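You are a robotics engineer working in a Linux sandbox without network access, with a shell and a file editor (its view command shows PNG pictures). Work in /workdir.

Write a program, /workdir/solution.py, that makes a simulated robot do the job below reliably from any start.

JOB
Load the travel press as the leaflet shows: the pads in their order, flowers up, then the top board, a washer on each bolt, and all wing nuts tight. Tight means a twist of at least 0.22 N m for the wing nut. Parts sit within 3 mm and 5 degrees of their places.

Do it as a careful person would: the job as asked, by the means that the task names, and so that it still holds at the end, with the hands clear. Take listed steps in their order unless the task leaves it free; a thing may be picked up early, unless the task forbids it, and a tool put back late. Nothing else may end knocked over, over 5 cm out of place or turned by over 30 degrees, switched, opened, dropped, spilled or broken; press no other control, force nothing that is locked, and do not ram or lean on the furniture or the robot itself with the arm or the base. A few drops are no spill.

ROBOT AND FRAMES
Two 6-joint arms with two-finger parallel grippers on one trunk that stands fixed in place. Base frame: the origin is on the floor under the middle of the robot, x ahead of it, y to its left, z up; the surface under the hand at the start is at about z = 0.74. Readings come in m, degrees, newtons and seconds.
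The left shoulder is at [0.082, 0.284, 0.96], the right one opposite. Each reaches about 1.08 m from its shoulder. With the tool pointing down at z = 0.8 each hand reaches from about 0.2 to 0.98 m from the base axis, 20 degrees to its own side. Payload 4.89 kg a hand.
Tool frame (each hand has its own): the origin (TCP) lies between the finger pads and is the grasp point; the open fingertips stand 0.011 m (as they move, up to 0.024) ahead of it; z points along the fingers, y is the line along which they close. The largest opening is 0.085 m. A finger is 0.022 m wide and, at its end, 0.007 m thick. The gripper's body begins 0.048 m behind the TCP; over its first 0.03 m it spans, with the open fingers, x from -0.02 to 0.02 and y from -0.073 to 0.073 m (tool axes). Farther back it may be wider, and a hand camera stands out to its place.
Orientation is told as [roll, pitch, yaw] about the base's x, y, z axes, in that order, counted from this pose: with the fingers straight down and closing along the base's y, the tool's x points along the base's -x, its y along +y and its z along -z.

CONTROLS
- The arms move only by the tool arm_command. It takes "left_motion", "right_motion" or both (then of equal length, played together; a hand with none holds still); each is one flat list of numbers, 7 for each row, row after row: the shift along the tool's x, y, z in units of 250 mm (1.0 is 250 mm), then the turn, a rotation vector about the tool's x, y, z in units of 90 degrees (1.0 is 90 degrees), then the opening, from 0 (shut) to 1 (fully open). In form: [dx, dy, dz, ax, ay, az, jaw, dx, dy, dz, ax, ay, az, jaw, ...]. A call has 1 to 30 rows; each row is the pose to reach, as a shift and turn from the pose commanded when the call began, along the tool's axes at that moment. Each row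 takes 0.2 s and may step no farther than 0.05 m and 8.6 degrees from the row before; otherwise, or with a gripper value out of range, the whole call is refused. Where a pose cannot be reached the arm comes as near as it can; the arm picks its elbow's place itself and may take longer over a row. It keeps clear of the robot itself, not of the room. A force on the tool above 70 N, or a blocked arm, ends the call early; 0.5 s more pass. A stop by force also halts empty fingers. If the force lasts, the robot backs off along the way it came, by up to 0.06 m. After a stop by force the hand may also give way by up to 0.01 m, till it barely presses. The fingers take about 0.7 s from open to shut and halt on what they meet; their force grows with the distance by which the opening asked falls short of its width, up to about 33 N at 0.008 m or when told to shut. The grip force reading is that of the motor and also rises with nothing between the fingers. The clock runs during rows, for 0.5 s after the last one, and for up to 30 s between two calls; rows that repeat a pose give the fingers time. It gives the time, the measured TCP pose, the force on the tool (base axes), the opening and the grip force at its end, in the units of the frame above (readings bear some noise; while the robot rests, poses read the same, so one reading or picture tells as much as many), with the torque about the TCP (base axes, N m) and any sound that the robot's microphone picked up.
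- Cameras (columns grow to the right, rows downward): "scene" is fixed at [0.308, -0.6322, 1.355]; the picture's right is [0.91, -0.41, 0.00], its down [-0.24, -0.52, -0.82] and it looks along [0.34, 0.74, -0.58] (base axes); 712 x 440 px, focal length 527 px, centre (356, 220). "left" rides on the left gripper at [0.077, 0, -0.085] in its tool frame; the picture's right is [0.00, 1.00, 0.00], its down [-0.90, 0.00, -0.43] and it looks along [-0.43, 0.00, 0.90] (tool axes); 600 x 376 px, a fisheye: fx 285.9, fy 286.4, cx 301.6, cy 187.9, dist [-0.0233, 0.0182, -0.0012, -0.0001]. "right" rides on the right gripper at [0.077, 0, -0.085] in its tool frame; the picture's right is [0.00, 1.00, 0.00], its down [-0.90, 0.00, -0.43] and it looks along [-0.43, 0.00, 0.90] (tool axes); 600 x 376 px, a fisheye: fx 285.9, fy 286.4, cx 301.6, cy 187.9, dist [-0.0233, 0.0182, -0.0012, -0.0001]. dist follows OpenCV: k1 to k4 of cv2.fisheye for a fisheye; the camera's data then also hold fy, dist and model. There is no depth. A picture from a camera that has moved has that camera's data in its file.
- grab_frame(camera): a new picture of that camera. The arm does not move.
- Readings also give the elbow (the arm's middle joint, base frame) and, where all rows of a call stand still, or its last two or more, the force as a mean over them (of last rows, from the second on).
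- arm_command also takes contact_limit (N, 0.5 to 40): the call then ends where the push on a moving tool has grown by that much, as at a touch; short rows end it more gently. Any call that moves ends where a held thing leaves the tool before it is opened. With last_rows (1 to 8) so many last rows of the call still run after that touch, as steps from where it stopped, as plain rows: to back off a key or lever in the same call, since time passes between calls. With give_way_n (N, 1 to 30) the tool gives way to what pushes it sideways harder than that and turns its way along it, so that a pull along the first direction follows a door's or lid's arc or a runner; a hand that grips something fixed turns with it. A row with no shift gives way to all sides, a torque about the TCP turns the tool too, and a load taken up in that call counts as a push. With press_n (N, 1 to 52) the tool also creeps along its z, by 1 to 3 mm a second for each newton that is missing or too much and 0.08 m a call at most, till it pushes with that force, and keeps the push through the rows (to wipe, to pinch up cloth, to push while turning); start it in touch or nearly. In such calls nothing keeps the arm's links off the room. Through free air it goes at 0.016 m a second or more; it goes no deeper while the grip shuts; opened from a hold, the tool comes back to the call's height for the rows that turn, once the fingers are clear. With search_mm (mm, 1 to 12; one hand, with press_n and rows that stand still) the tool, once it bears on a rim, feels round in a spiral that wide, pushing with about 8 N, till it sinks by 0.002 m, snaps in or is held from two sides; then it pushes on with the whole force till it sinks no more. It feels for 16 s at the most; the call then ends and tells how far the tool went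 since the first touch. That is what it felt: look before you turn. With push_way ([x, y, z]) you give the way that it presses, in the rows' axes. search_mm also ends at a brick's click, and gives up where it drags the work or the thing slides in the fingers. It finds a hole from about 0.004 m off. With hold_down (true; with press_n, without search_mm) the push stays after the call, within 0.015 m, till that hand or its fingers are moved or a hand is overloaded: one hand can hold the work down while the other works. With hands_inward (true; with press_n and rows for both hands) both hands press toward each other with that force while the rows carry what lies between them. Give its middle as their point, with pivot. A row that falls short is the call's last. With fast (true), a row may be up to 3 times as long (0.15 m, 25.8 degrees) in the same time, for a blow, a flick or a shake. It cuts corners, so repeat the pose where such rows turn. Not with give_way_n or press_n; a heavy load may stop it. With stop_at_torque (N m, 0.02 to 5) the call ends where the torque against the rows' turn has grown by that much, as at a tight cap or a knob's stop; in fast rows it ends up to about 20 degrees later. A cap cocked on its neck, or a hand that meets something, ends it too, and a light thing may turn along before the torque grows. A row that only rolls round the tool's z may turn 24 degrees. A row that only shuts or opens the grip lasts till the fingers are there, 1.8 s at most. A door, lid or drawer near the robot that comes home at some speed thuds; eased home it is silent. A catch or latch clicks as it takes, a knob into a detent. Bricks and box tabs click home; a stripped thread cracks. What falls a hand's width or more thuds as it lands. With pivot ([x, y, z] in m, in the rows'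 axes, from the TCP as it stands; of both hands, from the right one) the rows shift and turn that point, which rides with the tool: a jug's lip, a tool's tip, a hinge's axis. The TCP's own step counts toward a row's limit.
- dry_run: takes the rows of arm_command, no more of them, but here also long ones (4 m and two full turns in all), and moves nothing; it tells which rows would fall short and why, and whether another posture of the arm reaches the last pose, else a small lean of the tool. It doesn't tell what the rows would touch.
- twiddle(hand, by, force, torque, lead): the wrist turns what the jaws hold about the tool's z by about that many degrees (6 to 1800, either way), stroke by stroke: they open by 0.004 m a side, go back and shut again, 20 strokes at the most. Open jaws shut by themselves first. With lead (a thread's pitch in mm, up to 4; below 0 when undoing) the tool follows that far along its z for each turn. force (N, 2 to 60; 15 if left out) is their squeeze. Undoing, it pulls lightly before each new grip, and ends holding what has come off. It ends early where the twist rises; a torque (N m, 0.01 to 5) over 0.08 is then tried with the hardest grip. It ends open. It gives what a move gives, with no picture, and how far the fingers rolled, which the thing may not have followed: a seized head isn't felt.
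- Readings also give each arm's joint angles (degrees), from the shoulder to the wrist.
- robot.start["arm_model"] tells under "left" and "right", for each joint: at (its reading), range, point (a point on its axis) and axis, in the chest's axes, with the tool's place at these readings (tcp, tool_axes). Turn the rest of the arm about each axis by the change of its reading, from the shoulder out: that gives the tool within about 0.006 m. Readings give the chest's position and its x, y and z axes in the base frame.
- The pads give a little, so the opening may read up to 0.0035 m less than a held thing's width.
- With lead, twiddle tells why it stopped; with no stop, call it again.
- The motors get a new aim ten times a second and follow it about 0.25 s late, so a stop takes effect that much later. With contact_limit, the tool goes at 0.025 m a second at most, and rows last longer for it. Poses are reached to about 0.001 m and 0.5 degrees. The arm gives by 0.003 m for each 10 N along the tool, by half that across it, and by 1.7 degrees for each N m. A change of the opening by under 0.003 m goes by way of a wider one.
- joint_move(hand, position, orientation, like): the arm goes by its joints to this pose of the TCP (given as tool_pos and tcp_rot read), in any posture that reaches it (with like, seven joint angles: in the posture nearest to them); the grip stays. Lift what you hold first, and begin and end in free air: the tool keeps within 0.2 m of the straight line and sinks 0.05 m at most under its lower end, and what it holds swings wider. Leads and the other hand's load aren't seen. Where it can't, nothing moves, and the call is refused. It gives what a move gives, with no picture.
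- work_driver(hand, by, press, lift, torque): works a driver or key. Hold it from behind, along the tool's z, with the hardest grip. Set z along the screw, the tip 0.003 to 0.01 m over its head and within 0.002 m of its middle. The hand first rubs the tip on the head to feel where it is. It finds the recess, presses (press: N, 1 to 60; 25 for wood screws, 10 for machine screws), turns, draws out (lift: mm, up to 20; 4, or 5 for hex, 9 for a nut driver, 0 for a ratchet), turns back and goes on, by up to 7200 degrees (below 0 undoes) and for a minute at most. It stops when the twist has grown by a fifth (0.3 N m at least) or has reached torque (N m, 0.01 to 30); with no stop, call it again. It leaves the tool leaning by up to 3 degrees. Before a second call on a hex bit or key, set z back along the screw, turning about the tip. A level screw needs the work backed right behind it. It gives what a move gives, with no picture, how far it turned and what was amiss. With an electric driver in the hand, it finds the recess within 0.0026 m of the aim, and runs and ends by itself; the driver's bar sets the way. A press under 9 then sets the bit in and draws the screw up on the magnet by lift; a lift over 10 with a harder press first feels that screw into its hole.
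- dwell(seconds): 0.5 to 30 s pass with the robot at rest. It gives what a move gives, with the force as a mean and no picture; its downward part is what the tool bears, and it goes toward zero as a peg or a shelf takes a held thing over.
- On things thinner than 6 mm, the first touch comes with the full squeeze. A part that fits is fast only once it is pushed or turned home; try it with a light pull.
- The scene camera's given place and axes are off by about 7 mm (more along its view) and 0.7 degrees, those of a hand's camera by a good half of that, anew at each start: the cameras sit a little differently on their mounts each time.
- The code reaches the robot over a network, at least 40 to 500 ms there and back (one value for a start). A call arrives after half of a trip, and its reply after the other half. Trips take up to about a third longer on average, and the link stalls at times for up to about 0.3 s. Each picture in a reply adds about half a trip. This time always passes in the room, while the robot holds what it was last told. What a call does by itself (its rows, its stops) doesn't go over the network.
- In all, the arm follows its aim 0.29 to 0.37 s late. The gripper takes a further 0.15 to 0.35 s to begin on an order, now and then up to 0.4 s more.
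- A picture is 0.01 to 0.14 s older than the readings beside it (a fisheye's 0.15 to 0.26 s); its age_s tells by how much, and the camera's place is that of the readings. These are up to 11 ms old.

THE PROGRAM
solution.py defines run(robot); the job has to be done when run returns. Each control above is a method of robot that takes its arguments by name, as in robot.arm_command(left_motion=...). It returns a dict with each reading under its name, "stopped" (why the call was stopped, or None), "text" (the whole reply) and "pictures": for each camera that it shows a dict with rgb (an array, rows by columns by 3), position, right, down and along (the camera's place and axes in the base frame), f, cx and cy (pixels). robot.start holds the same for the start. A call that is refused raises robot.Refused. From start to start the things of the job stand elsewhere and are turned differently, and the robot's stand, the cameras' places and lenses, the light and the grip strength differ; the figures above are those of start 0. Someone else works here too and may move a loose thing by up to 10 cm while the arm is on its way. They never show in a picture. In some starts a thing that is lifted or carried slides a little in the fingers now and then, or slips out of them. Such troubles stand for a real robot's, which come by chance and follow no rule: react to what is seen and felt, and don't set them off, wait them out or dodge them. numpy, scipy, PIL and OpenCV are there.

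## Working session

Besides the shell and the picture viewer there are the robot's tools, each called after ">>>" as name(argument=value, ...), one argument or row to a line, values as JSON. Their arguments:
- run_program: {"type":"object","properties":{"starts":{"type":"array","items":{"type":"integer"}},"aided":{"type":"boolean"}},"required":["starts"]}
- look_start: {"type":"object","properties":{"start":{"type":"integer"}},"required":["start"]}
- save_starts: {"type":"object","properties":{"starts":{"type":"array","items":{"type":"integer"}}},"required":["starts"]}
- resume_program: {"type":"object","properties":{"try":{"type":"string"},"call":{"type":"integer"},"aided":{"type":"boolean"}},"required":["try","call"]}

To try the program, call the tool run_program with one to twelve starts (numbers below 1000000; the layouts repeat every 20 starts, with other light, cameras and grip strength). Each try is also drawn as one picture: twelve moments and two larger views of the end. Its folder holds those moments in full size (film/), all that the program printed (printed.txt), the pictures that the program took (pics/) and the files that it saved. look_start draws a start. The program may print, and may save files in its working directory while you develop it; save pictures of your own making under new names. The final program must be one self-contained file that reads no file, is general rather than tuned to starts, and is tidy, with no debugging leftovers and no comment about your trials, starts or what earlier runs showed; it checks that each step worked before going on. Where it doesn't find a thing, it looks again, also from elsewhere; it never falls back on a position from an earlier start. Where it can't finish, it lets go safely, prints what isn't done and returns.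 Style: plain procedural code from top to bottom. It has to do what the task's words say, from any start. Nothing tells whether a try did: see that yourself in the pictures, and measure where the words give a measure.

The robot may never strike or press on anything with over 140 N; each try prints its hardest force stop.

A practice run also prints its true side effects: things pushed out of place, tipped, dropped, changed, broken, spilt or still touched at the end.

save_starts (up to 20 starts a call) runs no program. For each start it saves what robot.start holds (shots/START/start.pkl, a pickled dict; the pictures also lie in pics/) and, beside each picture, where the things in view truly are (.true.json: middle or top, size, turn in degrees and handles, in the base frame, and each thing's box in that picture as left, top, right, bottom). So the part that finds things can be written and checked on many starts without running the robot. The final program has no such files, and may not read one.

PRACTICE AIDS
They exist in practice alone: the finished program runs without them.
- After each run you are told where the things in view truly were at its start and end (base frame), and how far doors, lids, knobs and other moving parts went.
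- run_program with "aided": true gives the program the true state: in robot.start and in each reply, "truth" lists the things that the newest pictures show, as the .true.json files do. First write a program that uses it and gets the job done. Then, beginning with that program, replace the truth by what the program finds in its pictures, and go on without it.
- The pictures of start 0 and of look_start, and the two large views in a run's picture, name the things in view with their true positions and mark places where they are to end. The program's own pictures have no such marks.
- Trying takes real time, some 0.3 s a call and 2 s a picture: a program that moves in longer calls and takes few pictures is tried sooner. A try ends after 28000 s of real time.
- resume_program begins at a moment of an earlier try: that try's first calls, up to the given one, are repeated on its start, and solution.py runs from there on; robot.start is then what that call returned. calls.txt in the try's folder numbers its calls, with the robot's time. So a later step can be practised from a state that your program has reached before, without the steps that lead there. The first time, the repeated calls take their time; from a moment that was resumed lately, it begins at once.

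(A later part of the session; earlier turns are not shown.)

```bash
cd /workdir && cat src/h_parts.py
```

```text
# ---------------------------------------------------------------- the top board and the washers

def upright(point, yaw):
    return np.array(point, float), rz(yaw) @ DOWN


def strain(hand, pose):
    """How far a pose turns the last joint from its middle."""
    return abs(lean_and_yaw(hand, pose)[3] - posture(hand, pose)[2])


def first_allowed(choices):
    """The first (hand, pose, later pose) that the robot itself finds in reach."""
    for hand, pose, later in itertools.islice(choices, 25):
        if allowed(hand, way_to(hand, pose)) and allowed(hand, way_to(hand, later)):
            return hand, pose, later
    raise Mishap("no hand finds room to take it")


def come_down(hand, pose, jaw, to_floor=False):
    """Bring the open fingers down round a part, to a pose or on from there till they touch."""
    travel(hand, raised(pose, 0.024), jaw, 0.12)
    centre(hand, pose[0])
    touched = sink(hand, 0.024 - 0.004 * to_floor, 0.004, 4)
    if to_floor and not touched:
        centre(hand, pose[0])
        touched = sink(hand, 0.008, 0.0012)
    if touched and measured(hand)[0][2] > pose[0][2] + 0.003:
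        kit["blocked"].append(pose)
        raise Mishap("the fingers met something on the way down")
    if not to_floor:
        centre(hand, pose[0], (1, 1, not touched))


def pick_up(hand, pose, jaw, width, to_floor=False):
    """Take a part at a tool pose and lift it clear. Gives the pose at which the fingers shut."""
    come_down(hand, pose, jaw, to_floor)
    grasp(hand, width)
    shut = measured(hand)
    arms[hand]["way back"] = [shut, (None, None, jaw)]
    shift(hand, UP * 0.03, step=0.01)
    return shut


def hover(hand, pose):
    """Bring a part to a pose just over the bolts."""
    travel(hand, raised(pose, 0.016), height=0.115)
    centre(hand, pose[0])
    if sink(hand, 0.016, 0.004):
        raise Mishap("it met something over the press")


def seat(hand, aim, depth, enough, spacing, pecks=12, twist=0):
    """Lower the held part over a bolt, feeling round for it; at the aim the part would just touch the bolt.

    A nut is also twisted under a light push, which rights it and draws it down once the thread takes.
    """
    centre(hand, aim)
    trim = (arms[hand]["pose"][0] - aim) * [1, 1, 0]
    for number in range(pecks):
        goal = aim + rz(137.5 * number)[:, 0] * spacing * np.sqrt(max(0, number - 1))
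        if number:
            hop(hand, goal + trim)
        sink(hand, arms[hand]["pose"][0][2] - aim[2] + depth, 0.0012)
        trim += 0.4 * (goal - measured(hand)[0]) * [1, 1, 0]
        turn_hand(hand, twist, 12, press_n=3)
        if measured(hand)[0][2] < aim[2] - enough:
            arms[hand]["way back"] = []
            return
        if twist:
            shift(hand, UP * 0.003, step=0.002)
            turn_hand(hand, -twist, 15)
    raise Mishap("it does not go over the bolt")


def hop(hand, point):
    """Rise a little and move over a point."""
    above = [0, 0, max(point[2], measured(hand)[0][2]) + 0.0025]
    play(hand, rows_along(hand, [(spot * [1, 1, 0] + above, None, None) for spot in (arms[hand]["pose"][0], point)], 0.003))


def measure_top(hand, within):
    """The pose of the top board in the fingers, told by its holes in the hand's own camera."""
    view, tool = picture(hand), measured(hand)
    holes = joined([placed((np.array([*corner, 0]) * BOLT_SPAN, np.eye(3)), circle(0.005, 24)) for corner in CORNERS])
    best = None, 0
    for aside, tilt in itertools.product((0, 0.005, -0.005), (0, 6, -6, 12, -12)):
        if best[1] < 0.8:
            guess = chain(tool, (within[0] + [aside, 0, 0], ry(tilt) @ within[1]))
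            best = max(best, fit_shape([view], lambda toward: holes, guess, [0.001, 0.003, 0.003, 4, 0.3, 0.5], (10, 5, 3, 2)),
                       key=lambda each: each[1])
    if best[1] < 0.55:
        raise Mishap("its holes do not show")
    return relative(tool, best[0])


def fit_top(face):
    """Take the top board by its handle and lower it over the bolts."""
    reach = 0.003 + tip(0)

    def choices():
        for turn, hand, side in itertools.product((0, 180, 90, -90), hands_for(face[0]), (90, -90)):
            pose = chain(face, upright(UP * reach, -SIDE[hand] * side))
            later = upright(flat(kit["press"], PRESS_HEIGHT + reach)[0], kit["press"][2] + turn - SIDE[hand] * side)
            if clearance(hand, pose, 0.04, ("top", "handle")) > 0 and reachable(hand, later):
                yield hand, pose, later

    def aim():
        return chain(flat(kit["press"] + [0, 0, turn], BOLT_HEIGHT + TOP_THICK), inverse(within))

    hand, pose, later = first_allowed(choices())
    within = relative(pick_up(hand, pose, 0.04, 2 * HANDLE_HALF[0]), face)
    turn = round(wrap(bearing(chain(later, within)[1][:, 0]) - kit["press"][2]) / 90) * 90
    shift(hand, UP * 0.05, step=0.02)
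    locate_press([OTHER[hand]])
    travel(hand, raised(aim(), 0.021), height=0.115)
    within = measure_top(hand, within)
    move(hand, *raised(aim(), 0.021), step=0.004, turn=3)
    sink(hand, 0.016, 0.004)
    seat(hand, aim()[0], 0.008, 0.005, 0.0006)
    sink(hand, 0.022, 0.003, 6)
    if measured(hand)[0][2] > aim()[0][2] - (BOLT_HEIGHT - kit["stack"]) + 0.004:
        play(hand, [(*arms[hand]["pose"], 0.0)] * 10, press_n=8)
    release(hand, 0.02)
    shift(hand, UP * 0.04)


def lay_top():
    face = locate_sheet("top")
    if not in_press(face, TOP_THICK):
        fit_top(face)
    check_layer("top", TOP_THICK)


def locate_bolts(hand):
    return locate_press([hand, OTHER[hand]], height=0.22, facing=kit["press"][2])


def feel_bolt(hand, corner, yaw, shape, within, thickness):
    """The TCP's position at which a held washer or nut is right over a bolt and just touches it.

    The part may have slid in the fingers. A touch of its rim on the bolt tells its height, and the camera the rest.
    """
    rot = upright(within, yaw)[1]
    aim = bolt_top(corner) + UP * thickness / 2 - rot @ within
    hover(hand, (aim + rot[:, 1] * 0.0065 + UP * 0.005, rot))
    if not sink(hand, 0.012, 0.0012):
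        raise Mishap("the bolt is not where it was seen")
    view, tool = picture(hand), measured(hand)
    expected = outer(tool, within + [0, 0, tool[0][2] - aim[2]])
    _, pose = match_shape([view], shape, [tool[1] @ ry(tilt) @ DOWN for tilt in (0, 6, -6)], expected, 0.006, 0.0003)[0]
    slid = inner((expected, tool[1]), pose[0])
    aim = np.array([*aim[:2], tool[0][2]]) - rot[:, 0] * slid[0] * (abs(slid[0]) > 0.0008 and abs(slid[1]) < 0.001)
    hop(hand, aim)
    return aim


def search_metal():
    """Look at the press, over the mat and round it for washers and nuts."""
    views = [locate_bolts("left")]
    note_metal(views + [overview(x, y, 0.31) for x, y in ((0.06, 0.28), (-0.1, 0.3), (-0.1, 0.05), (0.08, 0.05), (0.08, -0.2),
                                                         (-0.12, -0.2), (-0.1, -0.42), (0.08, -0.42))])


def locate_part(kind, see, least):
    """Find the next loose washer or nut, strike it from the list, and give its pose."""
    for search in (False, True):
        if search:
            search_metal()
        others = [spot for other in ("washers", "nuts") if other != kind and search for spot in kit[other]]
        for about in kit[kind] + others:
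            score, pose = see(look_round(about, 0.16 + max(floors(about))), about)
            for each in ("washers", "nuts") if score > least else (kind,):
                kit[each] = [spot for spot in kit[each] if spot is not about]
            if score > least:
                return pose
    raise Mishap(f"no more {kind} are in sight")


def grip_at(point, yaw, lean, low, width):
    """The tool pose whose fingers shut round a point, with their lowest corner at a height."""
    rot = rz(yaw) @ ry(lean) @ DOWN
    sine, cosine = abs(np.sin(np.radians(lean))), np.cos(np.radians(lean))
    inset = np.clip((point[2] - low) / (sine + cosine), 0.004, 0.011)
    along = (point[2] - low - inset * sine) / cosine
    return point - rot @ [(inset - 0.011) * np.sign(lean), 0, tip(width) - along], rot


def floor_under(pose):
    """The z of the surface on which a small part lies."""
    return kit["level"] + max([floor for floor in floors(pose[0], 0.003) if kit["level"] + floor < pose[0][2] + 0.002], default=-MAT_THICK)


def free_spots(hand):
    """Points on the mat with much room round them that a hand can reach."""
    spots = [outer(flat(kit["mat"]), [x, y, 0]) for y in np.arange(-0.36, 0.38, 0.02) for x in np.arange(-0.12, 0.1, 0.02)]
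    spots = np.array([spot for spot in spots if all(reachable(hand, upright(spot + UP * 0.03, yaw)) for yaw in (-60, 60))])
    return spots[np.argsort(0.05 * length(spots[:, :2]) - np.minimum(0.06, gaps_to_things(spots + UP * 0.004)))]


def put_aside(kind, part, choices, jaw, to_floor=False):
    """Take a part in the first allowed way and set it down at that way's later pose."""
    hand, pose, later = first_allowed(choices)
    within = relative(pick_up(hand, pose, jaw(pose), None, to_floor), part)
    travel(hand, raised(later, 0.02))
    sink(hand, 0.022, 0.002)
    kit[kind].insert(0, outer(measured(hand), within[0]))
    release(hand, 0.016)
    shift(hand, UP * 0.04, step=0.01)


def tip_washer(washer):
    """Push a washer that lies too flat to pinch half over the mat's edge, where it tips up; the fingers serve as a fork."""
    jaw, behind = 0.01, 0.022

    def choices():
        for swing, hand, flip in itertools.product(sorted(range(-120, 121, 5), key=abs), hands_for(washer[0]), (0, 180)):
            back = rz(kit["mat"][2] + swing)[:, 0]
            spots = flat([*washer[0][:2], 0], 0.0005)[0] - np.arange(-0.003, 0.35, 0.001)[:, None] * back
            spots = spots[off_mat(spots) < 0.004]
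            poses = [upright(spot + back * behind + UP * tip(jaw), bearing(back) + flip) for spot in (*spots[::15], spots[-1])]
            if off_mat(spots[-1]) > 0.002 and gaps_to_things(spots[-1]) > 0.03 and all(clearance(hand, pose, jaw) > 0 for pose in poses):
                yield hand, poses[0], poses[-1]

    if floor_under(washer) != kit["level"]:
        raise Mishap("a washer lies flat where the fingers cannot get it up")
    hand, pose, later = first_allowed(choices())
    come_down(hand, pose, jaw, True)
    way = later[0] - pose[0]
    shift(hand, way, step=0.005, contact_limit=3)
    kit["washers"].insert(0, measured(hand)[0] + unit(way) * behind - UP * tip(jaw))
    shift(hand, UP * 0.03 - unit(way) * 0.005, step=0.005)


def rack_washer(washer):
    """Take a washer that leans on something and lay it on a free strip."""
    strip = max(kit["strips"], key=lambda spot: gaps_to_things(spot, ("strip",)))
    low, downhill = floor_under(washer) + 0.0005, bearing(washer[1][:, 2])

    def choices():
        for room, hand, turn, aside, flip in itertools.product((0.001, -0.003, -0.02), hands_for(washer[0]), (0, 180),
                                                               (0, 0.005, -0.005, 0.009, -0.009), (0, 180)):
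            position, rot = grip_at(washer[0], downhill + turn, 0, low, 2 * WASHER_RADIUS)
            pose, later = (position + rot[:, 0] * aside, rot), rz(kit["mat"][2] + flip) @ DOWN
            middle = flat([*strip[:2], 0], STRIP_HEIGHT + washer[0][2] - low)[0]
            if clearance(hand, pose, WASHER_JAW, ("press",)) > room:
                yield hand, pose, (middle - later @ inner(pose, washer[0]), later)

    put_aside("washers", washer, choices(), lambda pose: WASHER_JAW, to_floor=True)


def take_washer(corner):
    """Lift the next washer off its strip; a fallen one is first put back. Gives the hand and the washer's place in it."""
    def choices():
        for room, hand, turn in itertools.product((0.001, -0.004, -0.02), hands_for(washer[0]), (0, 180, 15, -15)):
            pose = grip_at(washer[0], kit["mat"][2] + turn, 0, washer[0][2] - 0.004, 2 * WASHER_RADIUS)
            if clearance(hand, pose, WASHER_JAW, ("strip",)) > room:
                yield hand, pose, upright(bolt_top(corner) + UP * 0.02, kit["press"][2])

    for _ in range(5):
        washer = locate_part("washers", see_washer, 0.5)
        if tilt_of(washer[1]) > 12:
            rack_washer(washer)
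        elif washer[0][2] < floor_under(washer) + 0.005:
            tip_washer(washer)
        else:
            hand, pose, _ = first_allowed(choices())
            return hand, inner(pick_up(hand, pose, WASHER_JAW, 2 * WASHER_RADIUS), washer[0]) * [1, 0, 1]
    raise Mishap("the washer does not stay on its strip")


def lay_washer(corner):
    hand, within = take_washer(corner)
    seat(hand, feel_bolt(hand, corner, kit["press"][2], washer_edges, within, WASHER_THICK), 0.008, 0.004, 0.0005)
    release(hand)
    view = locate_bolts(hand)
    score = rings(view, bolt_top(corner) + UP * (PRESS_HEIGHT + 0.001 - BOLT_HEIGHT), 0.002)[0][0]
    if score < 0.42:
        raise Mishap("the washer is not on its bolt")
    kit["washered"].append(corner)
    see_press(view)


# ---------------------------------------------------------------- the wing nuts

def stand_nut(nut):
    """Move a nut that lies, leans or is hard to get at to a free spot: upright if there is room, else turned toward a hand."""
    lying, floor, wings = tilt_of(nut[1]) > 50, floor_under(nut), bearing(nut[1][:, 1])
    low = floor + (0.001 if lying else 0.003)
    tips = outer(nut, [0, 0, 0.005]) - UP * abs(nut[1][2, 1]) * NUT_SPAN / 2
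    spots = {hand: free_spots(hand) for hand in SIDE}

    def righting():
        leans = (25, -25, 15, -15, 40, -40) if lying else (0, 15, -15, 25, -25, 40, -40)
        for hand, lean, flip in itertools.product(hands_for(nut[0]), leans, (90, -90)):
            pose = grip_at(tips, wings + flip, lean, low, NUT_SPAN)
            within = relative(pose, nut)
            needed = np.degrees(np.arctan2(within[1][0, 2], -within[1][2, 2]))
            if abs(needed) > 95 or clearance(hand, pose, NUT_SPAN + 0.01, ("press",) * (floor > kit["level"] + 0.03)) < 0.001:
                continue
            rots = [rz(yaw) @ ry(np.clip(needed, -65, 65)) @ DOWN for yaw in (0, 45, -45, 90, -90, 135, -135)]
            laters = ((spot + UP * NUT_HEIGHT / 2 - rot @ within[0], rot) for spot in spots[hand][:4] for rot in rots)
            laters = (later for later in laters if clearance(hand, raised(later, 0.007), NUT_SPAN + 0.016) > 0.005)
            yield from ((hand, pose, later) for later in itertools.islice(laters, 2))

    def shifting():
        for room, across, hand, lean, lowest, flip, aside in itertools.product(
                (0.001, -0.005), (90, 0) if lying else (0, 90), hands_for(nut[0]), (0, -25, 25),
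                sorted({low, max(low, kit["level"] + 0.001)}), (0, 180), (0, 0.005, -0.005)):
            position, rot = grip_at(tips if across else nut[0], wings + across + flip, lean, lowest, NUT_HEIGHT)
            pose = position + rot[:, 0] * aside, rot
            if not (lean and aside) and clearance(hand, pose, jaw(pose)) > room:
                spot = spots[hand][0]
                handy = rz((kit["mat"][2] + 135 * SIDE[hands_for(spot)[0]] - bearing(nut[1][:, 2])) * lying)
                yield hand, pose, chain((spot, handy), (pose[0] - [*nut[0][:2], floor], rot))

    def jaw(pose):
        return 0.01 + (NUT_SPAN if abs(pose[1][:, 1] @ nut[1][:, 1]) > 0.7 else NUT_HEIGHT)

    put_aside("nuts", nut, itertools.chain(itertools.islice(righting(), 10), shifting()), jaw)


def take_anew(hand, width):
    """Let a nut go, roll back by half a turn and shut the fingers on it again."""
    arms[hand]["load"] = None
    rows = [(*arms[hand]["pose"], NUT_SPAN + 0.011)]
    rows += rolling(rows[0], -179.9)
    play(hand, rows + [rows[-1], (*rows[-1][:2], 0.0)])
    arms[hand]["load"] = width
    if not holds(hand):
        release(hand)
        raise Mishap("the fingers lost the nut")


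def take_nut():
    """Lift the next nut by its wing tips, after standing it up if need be. Gives the hand and the nut's place in it."""
    for _ in range(5):
        nut = locate_part("nuts", see_nut, 0.38)
        floor = floor_under(nut)
        grips = [grip_at(nut[0], bearing(nut[1][:, 1]) + flip, 0, floor + low, NUT_SPAN) for low in (0.006, 0.0105) for flip in (90, -90)]
        for hand in hands_for(nut[0]) if tilt_of(nut[1]) < 8 else []:
            for pose in sorted(grips, key=lambda pose: pose[0][2] + 1e-5 * strain(hand, pose)):
                if clearance(hand, pose, NUT_SPAN + 0.01) > 0 and allowed(hand, way_to(hand, pose)):
                    shut = pick_up(hand, pose, NUT_SPAN + 0.01, NUT_SPAN)
                    return hand, inner(shut, [*nut[0][:2], floor + NUT_HEIGHT / 2]) * [1, 0, 1]
        stand_nut(nut)
    raise Mishap("the nut does not stand up")


def screw_on(corner):
    """Set the next nut on a bolt and give it its first turns, held by its wing tips. Gives the hand."""
    hand, within = take_nut()
    yaw = posture(hand, upright(bolt_top(corner), 0))[2] + 140
    seat(hand, feel_bolt(hand, corner, yaw, nut_edges, within, NUT_HEIGHT), 0.004, 0.0013, 0.0008, pecks=2, twist=260)
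    kit["started"].append(corner)
    for _ in range(8):
        take_anew(hand, NUT_SPAN)
        lower = (*raised(arms[hand]["pose"], -PITCH / 2), 0.0)
        play(hand, [lower] + rolling(lower, 179.9))
    release(hand)
    shift(hand, UP * 0.025, step=0.012)
    return hand


def see_nut_on_bolt(hand, corner):
    about = bolt_top(corner) + UP * 0.002
    for facing in (40, 0, 80):
        view = look_near([hand], about, BOLT_HEIGHT + 0.16, facing=-SIDE[hand] * facing)
        score, pose = match_shape([view], nut_edges, [rz(yaw) for yaw in range(0, 180, 3)], about, 0.02, 0.0005)[0]
        if score > 0.36:
            return fit_shape([view], nut_edges, pose, [0.002, 0.002, 1e-6, 1, 1, 4])[0]
    kit["started"] = [other for other in kit["started"] if other != corner]
    raise Mishap("the nut is not on its bolt")


def start_nut(corner):
    hand = hands_for(bolt_top(corner))[0] if corner in kit["started"] else screw_on(corner)
    see_nut_on_bolt(hand, corner)
    locate_bolts(hand)


def brace_press(hand):
    """Set a hand's shut fingers beside a corner of the base, so that it cannot turn with the other hand's nuts."""
    side, press = SIDE[hand], flat(kit["press"])
    outward = press[1][:, 0] * side
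    working = [upright(bolt_top((x, -side)) + UP * 0.02, yaw) for x in (1, -1) for yaw in (-90, 0, 90)]

    def choices():
        for (lean, roll), swing in itertools.product(((48, 90), (48, -90), (36, 0), (30, 0)), (45, 38, 60, 75)):
            rot = rz(kit["press"][2] - 90 * side - swing) @ ry(-lean) @ rz(roll * side) @ DOWN
            tips = fingertips((0, rot))
            spot = outer(press, [side * BOARD_HALF, side * BOLT_SPAN, 0.002 - tips[:, 2].min()])
            pose = spot - tips[np.argmin(tips @ outward)] * [1, 1, 0] + outward * 0.007, rot
            if clearance(hand, pose, 0, ("wings",)) > 0.003 and all(hands_apart(hand, pose, other) > 0.125 for other in working):
                yield hand, pose, pose

    def wrist_room(choice):
        return min(0.09, gaps_to_room(arm_points(hand, choice[1])[4:12]).min())

    _, pose, _ = first_allowed(sorted(choices(), key=wrist_room, reverse=True))
    travel(hand, raised(pose, 0.07), 0.0)
    centre(hand, pose[0])
    if sink(hand, 0.07, 0.005, 4) and measured(hand)[0][2] > pose[0][2] + 0.005:
        raise Mishap("the fingers met something beside the press")
    arms[hand].update({"bracing": True, "way back": [(*pose, None)]})


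def fingertips(pose):
    return outer(pose, np.concatenate(gripper_pieces(0)[0:4:3]))


def square_press(hand, corner):
    """Push the base back to its first yaw with the bracing fingers, about the nut that the other hand holds."""
    outward = rz(kit["square"])[:, 0] * SIDE[hand]
    edge = measured(OTHER[hand])[0] @ outward + BOARD_HALF - SIDE[hand] * corner[0] * BOLT_SPAN
    gap = (fingertips(arms[hand]["pose"]) @ outward).min() - edge
    shift(hand, -outward * np.clip(gap + 0.0015, 0, 0.02), step=0.002)


def feels_tight(hand):
    """Turn a nut on in small steps while it resists, and tell whether it bore the twist that counts as tight."""
    twists = [0.0]
    for _ in range(35):
        turn_hand(hand, 1.8, 2)
        twists.append(rig[hand + "_ft_torque"][2])
        if twists[-1] < 0.1 or np.mean(twists[-2:]) >= TIGHT:
            return twists[-1] >= 0.1
    raise Mishap("the press turns with the nut")


def tighten_nut(corner):
    """Run a nut down and turn it tight, gripped by its boss. Gives the angle by which it turned."""
    hand = "left" if corner[1] > 0 else "right"
    if not busy(OTHER[hand]):
        let_go(hand)
        locate_press([hand, OTHER[hand]])
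        brace_press(OTHER[hand])
    nut = see_nut_on_bolt(hand, corner)
    spot = flat([*nut[0][:2], 0], PRESS_HEIGHT + 0.004 + tip(0))[0]
    heading = posture(hand, upright(spot, 0))[2]
    roll = 60 + wrap(bearing(nut[1][:, 1]) - BOSS_FLAT - heading - 60, 180)
    come_down(hand, upright(spot, heading + roll), 0.032)
    grasp(hand, 2 * BOSS_RADIUS)
    square_press(OTHER[hand], corner)
    for _ in range(40):
        stroke = lean_and_yaw(hand, arms[hand]["pose"])[3] - heading + 70
        if stroke < 5:
            take_anew(hand, 2 * BOSS_RADIUS)
            roll += 180
        elif turn_hand(hand, stroke, 2 if corner in kit["twists"] else 12, stop_at_torque=0.18) and feels_tight(hand):
            angle = heading + roll - lean_and_yaw(hand, measured(hand))[3]
            kit["twists"][corner] = rig[hand + "_ft_torque"][2]
            release(hand, 0.02)
            shift(hand, UP * 0.03, step=0.015)
            return angle
    raise Mishap("a nut does not get tight")


def tighten_nuts():
    """Go round the nuts till all four are found tight one after the other, since tightening one can ease another."""
    turns, count = kit["turns"], len(CORNERS)
    while len(turns) < count or max(turns[-count:]) > 16:
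        if len(turns) == 6 * count:
            raise Mishap("the nuts do not stay tight")
        turns.append(tighten_nut(CORNERS[len(turns) % count]))
```

```bash
cd /workdir && cat src/a_head.py src/b_move.py src/y_run.py
```

```text
"""Load the travel press: five pads, the top board, four washers, four tight wing nuts.

Lengths are in metres and angles in degrees. A pose is (position, rotation matrix) in the
base frame; a place is (x, y, yaw) of a thing that lies flat.
"""
import itertools

import cv2
import numpy as np
from scipy.optimize import least_squares
from scipy.spatial.transform import Rotation

# The kit, and the order of the pads on its leaflet.
PAD_ORDER = ["green", "yellow", "pink", "blue", "white"]
MAT_HALF, MAT_THICK, RAIL_HALF = (0.16, 0.42), 0.009, 0.005
STAND_HALF, STAND_HEIGHT = 0.036, 0.024
PAD_HALF, PAD_SIDE, PAD_THICK = 0.062, 0.0385, 0.004
BOARD_HALF, BASE_THICK, TOP_THICK = 0.07, 0.015, 0.01
HANDLE_HALF, HANDLE_HEIGHT = (0.008, 0.031), 0.022
BOLT_SPAN, BOLT_RADIUS, BOLT_HEIGHT = 0.054, 0.004, 0.056
WASHER_RADIUS, WASHER_HOLE, WASHER_THICK, STRIP_HEIGHT = 0.012, 0.0042, 0.002, 0.008
WASHER_JAW = 2 * WASHER_RADIUS + 0.012
NUT_SPAN, NUT_HEIGHT, NUT_HOLE, PITCH = 0.039, 0.02, 0.0045, 0.00125
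BOSS_RADIUS, BOSS_HEIGHT, WING_HALF = 0.0076, 0.009, 0.0019
BOSS_FLAT = 22  # the angle between the wings and a pair of flats on the nut's boss
WING = np.array([(7, 1.5), (12, 4), (19.3, 12.5), (19.3, 17.5), (15.5, 20), (11, 18.5), (6.5, 9)]) / 1000
PRESS_HEIGHT = BASE_THICK + len(PAD_ORDER) * PAD_THICK + TOP_THICK
TIGHT = 0.36  # N m at the wrist: the 0.22 asked for, and a margin for the noise of its reading
CORNERS = [(1, 1), (-1, 1), (1, -1), (-1, -1)]

# The robot.
SIDE = {"left": 1, "right": -1}
OTHER = {"left": "right", "right": "left"}
TABLE_ABOUT = 0.74
UPPER_ARM, FOREARM = 0.425, 0.392
OPEN = 0.085
LENS = np.array([0.077, 0.0, -0.085])
DOWN = np.diag([-1.0, 1.0, -1.0])
UP = np.array([0.0, 0.0, 1.0])

rig = {}   # the robot and its newest readings
arms = {}  # for each hand: the commanded pose and opening, and its camera's correction
kit = {}   # where the things were last seen


class Mishap(Exception):
    """A step did not work."""


# ---------------------------------------------------------------- geometry

def turned(vector):
    return cv2.Rodrigues(np.radians(np.asarray(vector, float)))[0]


def rx(angle):
    return turned([angle, 0, 0])


def ry(angle):
    return turned([0, angle, 0])


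def rz(angle):
    return turned([0, 0, angle])


def turn_of(rot):
    return Rotation.from_matrix(rot).as_rotvec(degrees=True)


def wrap(angle, period=360):
    return (angle + period / 2) % period - period / 2


def length(vectors):
    return np.linalg.norm(vectors, axis=-1)


def unit(vectors):
    return vectors / (length(vectors)[..., None] + 1e-12)


def bearing(vector):
    return np.degrees(np.arctan2(vector[1], vector[0]))


def flat(place, height=0.0):
    """The pose of a place, at a height over the mat."""
    return np.array([place[0], place[1], kit["level"] + height]), rz(place[2])


def outer(pose, points):
    return pose[0] + np.asarray(points, float) @ pose[1].T


def inner(pose, points):
    return (np.asarray(points, float) - pose[0]) @ pose[1]


def chain(pose, within):
    return outer(pose, within[0]), pose[1] @ within[1]


def relative(pose, other):
    return inner(pose, other[0]), pose[1].T @ other[1]


def inverse(pose):
    return relative(pose, (np.zeros(3), np.eye(3)))


def raised(pose, by):
    return pose[0] + UP * by, pose[1]


def gap_between(pose, other):
    return length(pose[0] - other[0]) + 0.002 * length(turn_of(pose[1].T @ other[1]))


def tilt_of(rot):
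    return np.degrees(np.arccos(np.clip(rot[2, 2], -1, 1)))


def polygon(corners, step=0.004):
    """Points along an anticlockwise outline, and its direction at each."""
    corners = np.array([[x, y, 0.0] for x, y in corners])
    points, ways = [], []
    for a, b in zip(corners, np.roll(corners, -1, axis=0)):
        count = max(2, int(length(b - a) / step))
        points += [a + (b - a) * (i + 1) / (count + 1) for i in range(count)]
        ways += [unit(b - a)] * count
    return np.array(points), np.array(ways)


def oblong(x, y, step=0.004):
    return polygon([(x, -y), (x, y), (-x, y), (-x, -y)], step)


def circle(radius, count=36):
    angles = np.arange(count) * 2 * np.pi / count
    spokes = np.stack([np.cos(angles), np.sin(angles), 0 * angles], axis=1)
    return radius * spokes, np.cross(UP, spokes)


def pad_outline():
    a, b = PAD_HALF, PAD_SIDE
    return polygon([(a, -b), (a, b), (b, a), (-b, a), (-a, b), (-a, -b), (-b, -a), (b, -a)], 0.003)


def placed(pose, outline):
    return outer(pose, outline[0]), outline[1] @ pose[1].T


def joined(outlines):
    return tuple(np.concatenate(part) for part in zip(*outlines))


PAD_EDGE = pad_outline()
BOARD_EDGE = oblong(BOARD_HALF, BOARD_HALF, 0.0025)
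WING_EDGE = polygon(WING, 0.0012)


# ---------------------------------------------------------------- the arms

def measured(hand):
    rot = Rotation.from_euler("xyz", rig[hand + "_tcp_rot"], degrees=True).as_matrix()
    return np.array(rig[hand + "_tool_pos"], float), rot @ DOWN


def opening(hand):
    return rig[hand + "_opening"]


def tip(jaw):
    """How far the fingertips stand ahead of the TCP."""
    return float(np.interp(jaw, [0, 0.024, 0.04, 0.06, OPEN], [0.024, 0.024, 0.0227, 0.019, 0.011]))


def gripper_pieces(jaw):
    """Points on the fingers, their links, the palm and the camera, in the tool frame."""
    def piece(a, b, count):
        across = np.linspace(0, 1, 5)
        rings = np.linspace(a, b, count)
        return np.array([[x * (2 * u - 1), y0 + (y1 - y0) * v, z] for x, y0, y1, z in rings
                         for u in across for v in across if u in (0, 1) or v in (0, 1)])

    y, z = jaw / 2, tip(jaw)
    finger = [piece([0.011, y, y + 0.007, z], [0.011, y, y + 0.007, z - 0.007], 2),
              piece([0.011, y, y + 0.013, z - 0.007], [0.011, y, y + 0.013, z - 0.038], 7),
              piece([0.02, y + 0.002, y + 0.031, z - 0.04], [0.02, 0.005, 0.064 + 0.12 * jaw, z - 0.09], 9)]
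    pieces = finger + [points * [1, -1, 1] for points in finger]
    pieces.append(np.concatenate([circle(0.04, 20)[0] - UP * back for back in np.linspace(0.078, 0.2, 8)]))
    pieces.append(piece([0.02, -0.018, 0.018, 0.01], [0.02, -0.018, 0.018, -0.035], 4) + LENS + [0.006, 0, 0])
    return pieces


def shoulder(hand):
    return np.array([0.06, 0.42 * SIDE[hand], 0.0]) + rig["chest position"]


def posture(hand, pose):
    """The arm at a tool pose: its wrist's middle, the forearm's end, its heading, and if it gets there."""
    wrist = pose[0] - 0.242 * pose[1][:, 2]
    span = wrist - shoulder(hand)
    heading = bearing(span) + SIDE[hand] * np.degrees(np.arcsin(0.134 / max(length(span[:2]), 0.14)))
    across = rz(heading)[:, 1]
    link = np.cross(pose[1][:, 2], across)
    forearm = wrist - 0.1 * unit(link) + 0.127 * SIDE[hand] * across
    possible = (0.22 < length(forearm - shoulder(hand)) < 0.811 and length(link) > 0.3
                and pose[1][:, 0] @ unit(link) < np.cos(np.radians(12)))
    return wrist, forearm, heading, possible


def arm_points(hand, pose):
    """Middles of balls of about 0.06 m radius that cover an arm; the first four cover its hand."""
    wrist, forearm, heading, _ = posture(hand, pose)
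    across, span = rz(heading)[:, 1], forearm - shoulder(hand)
    along = min(UPPER_ARM, (UPPER_ARM ** 2 - FOREARM ** 2 + span @ span) / (2 * length(span)))
    elbow = shoulder(hand) + unit(span) * along + np.cross(unit(span), across) * np.sqrt(UPPER_ARM ** 2 - along ** 2)
    return np.concatenate([[outer(pose, LENS * [0.7, 1, 1])], np.linspace(outer(pose, [0, 0, -0.03]), wrist, 5),
                           np.linspace(wrist, forearm, 4), np.linspace(forearm, elbow, 8),
                           np.linspace(elbow, shoulder(hand), 8) - 0.135 * SIDE[hand] * across])


def reachable(hand, pose):
    wrist, _, _, possible = posture(hand, pose)
    return possible and length((wrist - shoulder(OTHER[hand]))[:2]) > 0.3


def hands_apart(hand, pose, other_pose=None):
    others = arm_points(OTHER[hand], other_pose or arms[OTHER[hand]]["pose"])
    return length(arm_points(hand, pose)[:, None] - others).min()


def call(control, **arguments):
    try:
        reply = getattr(rig["robot"], control)(**arguments)
    except rig["robot"].Refused as refusal:
        raise Mishap(f"{control} was refused: {refusal}")
    rig.update({key: value for key, value in reply.items() if key.startswith(("left_", "right_"))})
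    return reply


def numbers_of(start, rows):
    return [float(value) for position, rot, jaw in rows
            for value in (*inner(start, position) / 0.25, *turn_of(start[1].T @ rot) / 90, jaw / OPEN)]


def rows_along(hand, way, step=0.045, turn=8.3):
    """Rows through the (position, rotation, opening) points of a way; None keeps a value."""
    rows = [(*arms[hand]["pose"], arms[hand]["jaw"])]
    for point in way:
        last = rows[-1]
        position, rot, jaw = (old if new is None else new for old, new in zip(last, point))
        swing = turn_of(last[1].T @ rot)
        count = int(max(1, np.ceil(length(position - last[0]) / step), np.ceil(length(swing) / turn)))
        rows += [(last[0] + (position - last[0]) * share, last[1] @ turned(swing * share), jaw)
                 for share in np.arange(1, count + 1) / count]
    return rows[1:]


def holds(hand):
    """Whether the fingers stand as far apart as their load is wide."""
    return -0.003 < opening(hand) - arms[hand]["load"] < 0.006


def track(hand, rows, reply, pressed):
    """Follow the commanded pose through a call. A stop leaves it in doubt, which later readings mend."""
    arm, start, (position, rot) = arms[hand], arms[hand]["pose"], measured(hand)
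    arm["pose"], arm["jaw"] = rows[-1][:2], rows[-1][2]
    if reply["stopped"] and "row's line" in reply["text"]:
        way, axis = unit(rows[-1][0] - start[0]), unit(turn_of(start[1].T @ rows[0][1]).round(6))
        arm["pose"] = (start[0] + way * (way @ (position - start[0])),
                       start[1] @ turned(axis * (axis @ turn_of(start[1].T @ rot))))
        arm["doubt"] = arm["doubt"] + 0.3 * way ** 2
    elif reply["stopped"] or pressed or gap_between(arm["pose"], (position, rot)) > 0.01:
        arm["pose"], arm["doubt"] = (position, rot), np.ones(3)
    elif length(np.array(rig[hand + "_force"])) < 2.5 and length(rows[-1][0] - start[0]) > 0.002:
        share = arm["doubt"] / (arm["doubt"] + 2)
        arm["pose"] = arm["pose"][0] + share * (position - arm["pose"][0]), arm["pose"][1]
        arm["doubt"] = arm["doubt"] * (1 - share)


def play(hand, rows, **options):
    """Run rows, and tell whether the touch or the twist that was asked for ended them."""
    while rows:
        part, rows = rows[:30], rows[30:]
        reply = call("arm_command", **{hand + "_motion": numbers_of(arms[hand]["pose"], part)}, **options)
        track(hand, part, reply, "press_n" in options)
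        stopped = reply["stopped"] or ""
        if arms[hand]["load"] and not holds(hand):
            arms[hand]["load"] = opening(hand) if opening(hand) > 0.001 else None
            raise Mishap("the part slipped")
        if "left the tool" in stopped:
            done = np.argmin([gap_between(row, arms[hand]["pose"]) for row in part])
            rows = rows_along(hand, part[done:] + rows)
        elif "asked" in stopped:
            return True
        elif stopped:
            raise Mishap(stopped)
        elif "out of reach" in reply["text"] and not rows and gap_between(part[-1], measured(hand)) > 0.006:
            raise Mishap(f"the {hand} arm fell short")
    return False


def move(hand, position=None, rot=None, jaw=None, step=0.045, turn=8.3, **options):
    return play(hand, rows_along(hand, [(position, rot, jaw)], step, turn), **options)


def shift(hand, by, **options):
    return move(hand, arms[hand]["pose"][0] + by, **options)


def sink(hand, depth, step=0.002, limit=3):
    """Go down till something is touched, and tell whether it was."""
    return shift(hand, -UP * depth, step=step, contact_limit=limit)


def rolling(row, angle, pace=23):
    """Rows that roll the tool about its own axis, clockwise from above."""
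    count = int(np.ceil(abs(angle) / pace))
    return [(row[0], row[1] @ rz(angle * (step + 1) / count), row[2]) for step in range(count)]


def turn_hand(hand, angle, pace, **options):
    return play(hand, rolling((*arms[hand]["pose"], 0.0), angle, pace), **options)


def centre(hand, point, axes=(1, 1, 0)):
    """Take out the miss that the joints' friction leaves."""
    for _ in range(3):
        miss = (point - measured(hand)[0]) * axes
        if length(miss) > 0.001:
            shift(hand, 0.7 * miss)


def grasp(hand, width):
    """Shut the fingers on a part of a given width, or with None on whatever is there."""
    move(hand, jaw=0.0)
    arms[hand].update({"load": width or max(opening(hand), 0.005), "way back": []})
    if not holds(hand):
        release(hand)
        raise Mishap("the fingers missed the part")


def release(hand, room=0.01):
    arms[hand]["load"] = None
    move(hand, jaw=min(OPEN, opening(hand) + room))


def lean_and_yaw(hand, pose):
    """A tool's rotation as a lean from straight down after a yaw that the last joint can give."""
    axis = np.cross(-UP, pose[1][:, 2])
    lean = unit(axis) * np.degrees(np.arctan2(length(axis), -pose[1][2, 2]))
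    heading = posture(hand, pose)[2]
    return np.array([*lean, heading + wrap(bearing(-(turned(-lean) @ pose[1])[:, 0]) - heading)])


def way_to(hand, pose, jaw=None, height=0.135, bulge=0.0):
    """A way to a pose: up to a height over the mat, across in a line or a bow, and down with a slow end."""
    start = arms[hand]["pose"]
    ends = [np.array([*position[:2], max(position[2], kit["level"] + height)]) for position in (start[0], pose[0])]
    first, last = lean_and_yaw(hand, start), lean_and_yaw(hand, pose)
    count = int(max(length(ends[1] - ends[0]) / 0.044, length(last - first) / 8)) + 1
    way = [(ends[0], None, None)]
    for share in np.arange(1, count + 1) / count:
        angles = first + (last - first) * share
        position, rot = ends[0] + (ends[1] - ends[0]) * share, turned(angles[:3]) @ rz(angles[3]) @ DOWN
        position += bulge * np.sin(np.pi * share) * unit(np.cross(UP, ends[1] - ends[0]))
        ahead = rz(posture(hand, (position, rot))[2])[:, 0]
        tries = (position - ahead * back for back in (0, 0.015, 0.03, -0.02, 0.05, -0.04, 0.08))
        way.append((next((spot for spot in tries if reachable(hand, (spot, rot))), position), rot, jaw))
    return way + [(pose[0] + UP * 0.004, None, None), (pose[0] + UP * 0.001, None, None), (*pose, None)]


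def allowed(hand, way):
    """Whether the robot itself finds every point of a way in reach, once an idle other hand has made room."""
    rows = rows_along(hand, way, step=0.3, turn=45)
    rows = [rows[int(i)] for i in np.linspace(0, len(rows) - 1, min(len(rows), 30))]
    motion = {hand + "_motion": numbers_of(arms[hand]["pose"], rows)}
    try:
        text = call("dry_run", **motion)["text"]
    except Mishap:
        return False
    if "other arm" in text and make_room(hand, rows, 0.25):
        text = call("dry_run", **motion)["text"]
    return "short" not in text


def rest_pose(hand):
    return np.array([0.46, 0.52 * SIDE[hand], kit["level"] + 0.25]), DOWN


def busy(hand):
    return bool(arms[hand]["load"] or arms[hand]["bracing"])


def steer(hand, pose, jaw=None, height=0.135):
    """Go to a pose, by a detour if the other arm is in the way."""
    def rows_by(more, bulge):
        return rows_along(hand, way_to(hand, pose, jaw, height + more, bulge), 0.03 if arms[hand]["load"] else 0.045)

    def room(rows):
        return min(0.12, *(hands_apart(hand, row[:2]) for row in rows))

    rows, at_start = rows_by(0, 0), room([arms[hand]["pose"]])
    if room(rows) < at_start - 0.003:
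        detours = itertools.starmap(rows_by, itertools.product((0, 0.12, 0.24), (0, 0.08, -0.08, 0.16, -0.16)))
        rows = max([rows] + [each for each in detours if all(reachable(hand, row) for row in each)],
                   key=lambda each: round(room(each), 2))
    if room(rows) < min(0.1, at_start - 0.005):
        raise Mishap(f"the {OTHER[hand]} arm is in the way")
    play(hand, rows)


def make_room(hand, poses, needed=0.17):
    """Send the other hand aside if it is idle and near any of these poses; tells whether it went."""
    def room(pose):
        return min(needed, min(hands_apart(hand, each[:2], pose) for each in poses))

    other = OTHER[hand]
    aside = rest_pose(other)[0] + np.array([(0, 0, 0), (6, 10, 0), (16, 6, 0), (12, 20, 0), (26, 16, 0)]) * [-0.01, 0.01 * SIDE[other], 0]
    pose = max([arms[other]["pose"]] + [(spot, DOWN) for spot in aside if gaps_to_room(spot) > 0.08], key=room)
    if busy(other) or gap_between(pose, arms[other]["pose"]) < 0.02:
        return False
    steer(other, pose)
    return True


def travel(hand, pose, jaw=None, height=0.135):
    make_room(hand, rows_along(hand, way_to(hand, pose, jaw, height)))
    steer(hand, pose, jaw, height)


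# ---------------------------------------------------------------- the job

def let_go(hand):
    """Put back what a hand holds, or else set it down, and draw the hand up."""
    way, bracing = arms[hand]["way back"], arms[hand]["bracing"]
    arms[hand].update({"way back": [], "bracing": False})
    if bracing:
        play(hand, rows_along(hand, way, 0.004))
    elif arms[hand]["load"] and way:
        travel(hand, raised(way[0], 0.02), height=0.21)
        sink(hand, 0.02, 0.003)
        arms[hand]["load"] = None
        play(hand, rows_along(hand, way[1:], 0.006))
    elif arms[hand]["load"]:
        sink(hand, arms[hand]["pose"][0][2] - kit["level"], 0.005)
        release(hand)
    if arms[hand]["pose"][0][2] < kit["level"] + 0.13:
        move(hand, flat([*arms[hand]["pose"][0][:2], 0], 0.135)[0], step=0.02)


def withdraw(hand):
    let_go(hand)
    if gap_between(arms[hand]["pose"], rest_pose(hand)) > 0.02:
        travel(hand, rest_pose(hand), OPEN)


def attempt(step, *arguments, tries=6):
    """Do a step, and after a mishap do it anew. Gives the last mishap if it never worked."""
    for _ in range(tries):
        try:
            step(*arguments)
            return None
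        except (Mishap, ValueError, LookupError, cv2.error) as mishap:
            reason = str(mishap)
            print(step.__name__, *arguments, "-", reason)
        for way_out, hand in itertools.product((let_go, withdraw), [*SIDE, *SIDE]):
            try:
                way_out(hand)
            except Mishap as mishap:
                print("letting go -", mishap)
        if step in (lay_washer, start_nut):
            kit.update(washers=[], nuts=[])
    return reason


def run(robot):
    rig.update(robot.start, robot=robot)
    kit["level"] = TABLE_ABOUT + MAT_THICK
    for hand in SIDE:
        arms[hand] = {"pose": measured(hand), "jaw": OPEN, "doubt": np.zeros(3), "lens": np.zeros(6),
                      "load": None, "way back": [], "bracing": False}
    steps = [("the survey", survey)] + [(f"the {name} pad", lay_pad, name) for name in PAD_ORDER]
    steps += [("the top board", lay_top)]
    for part, step in (("washer", lay_washer), ("nut", start_nut)):
        steps += [(f"{part} {number + 1}", step, corner) for number, corner in enumerate(CORNERS)]
    steps += [("tightening", tighten_nuts)]
    for number, (_, *step) in enumerate(steps):
        reason = attempt(*step)
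        if reason:
            print(f"Not done ({reason}):", ", ".join(each[0] for each in steps[number:]))
            break
    else:
        print("The press is loaded. Its nuts bore", ", ".join(f"{twist:.2f}" for twist in kit["twists"].values()), "N m.")
    for hand in SIDE:
        attempt(withdraw, hand)
```

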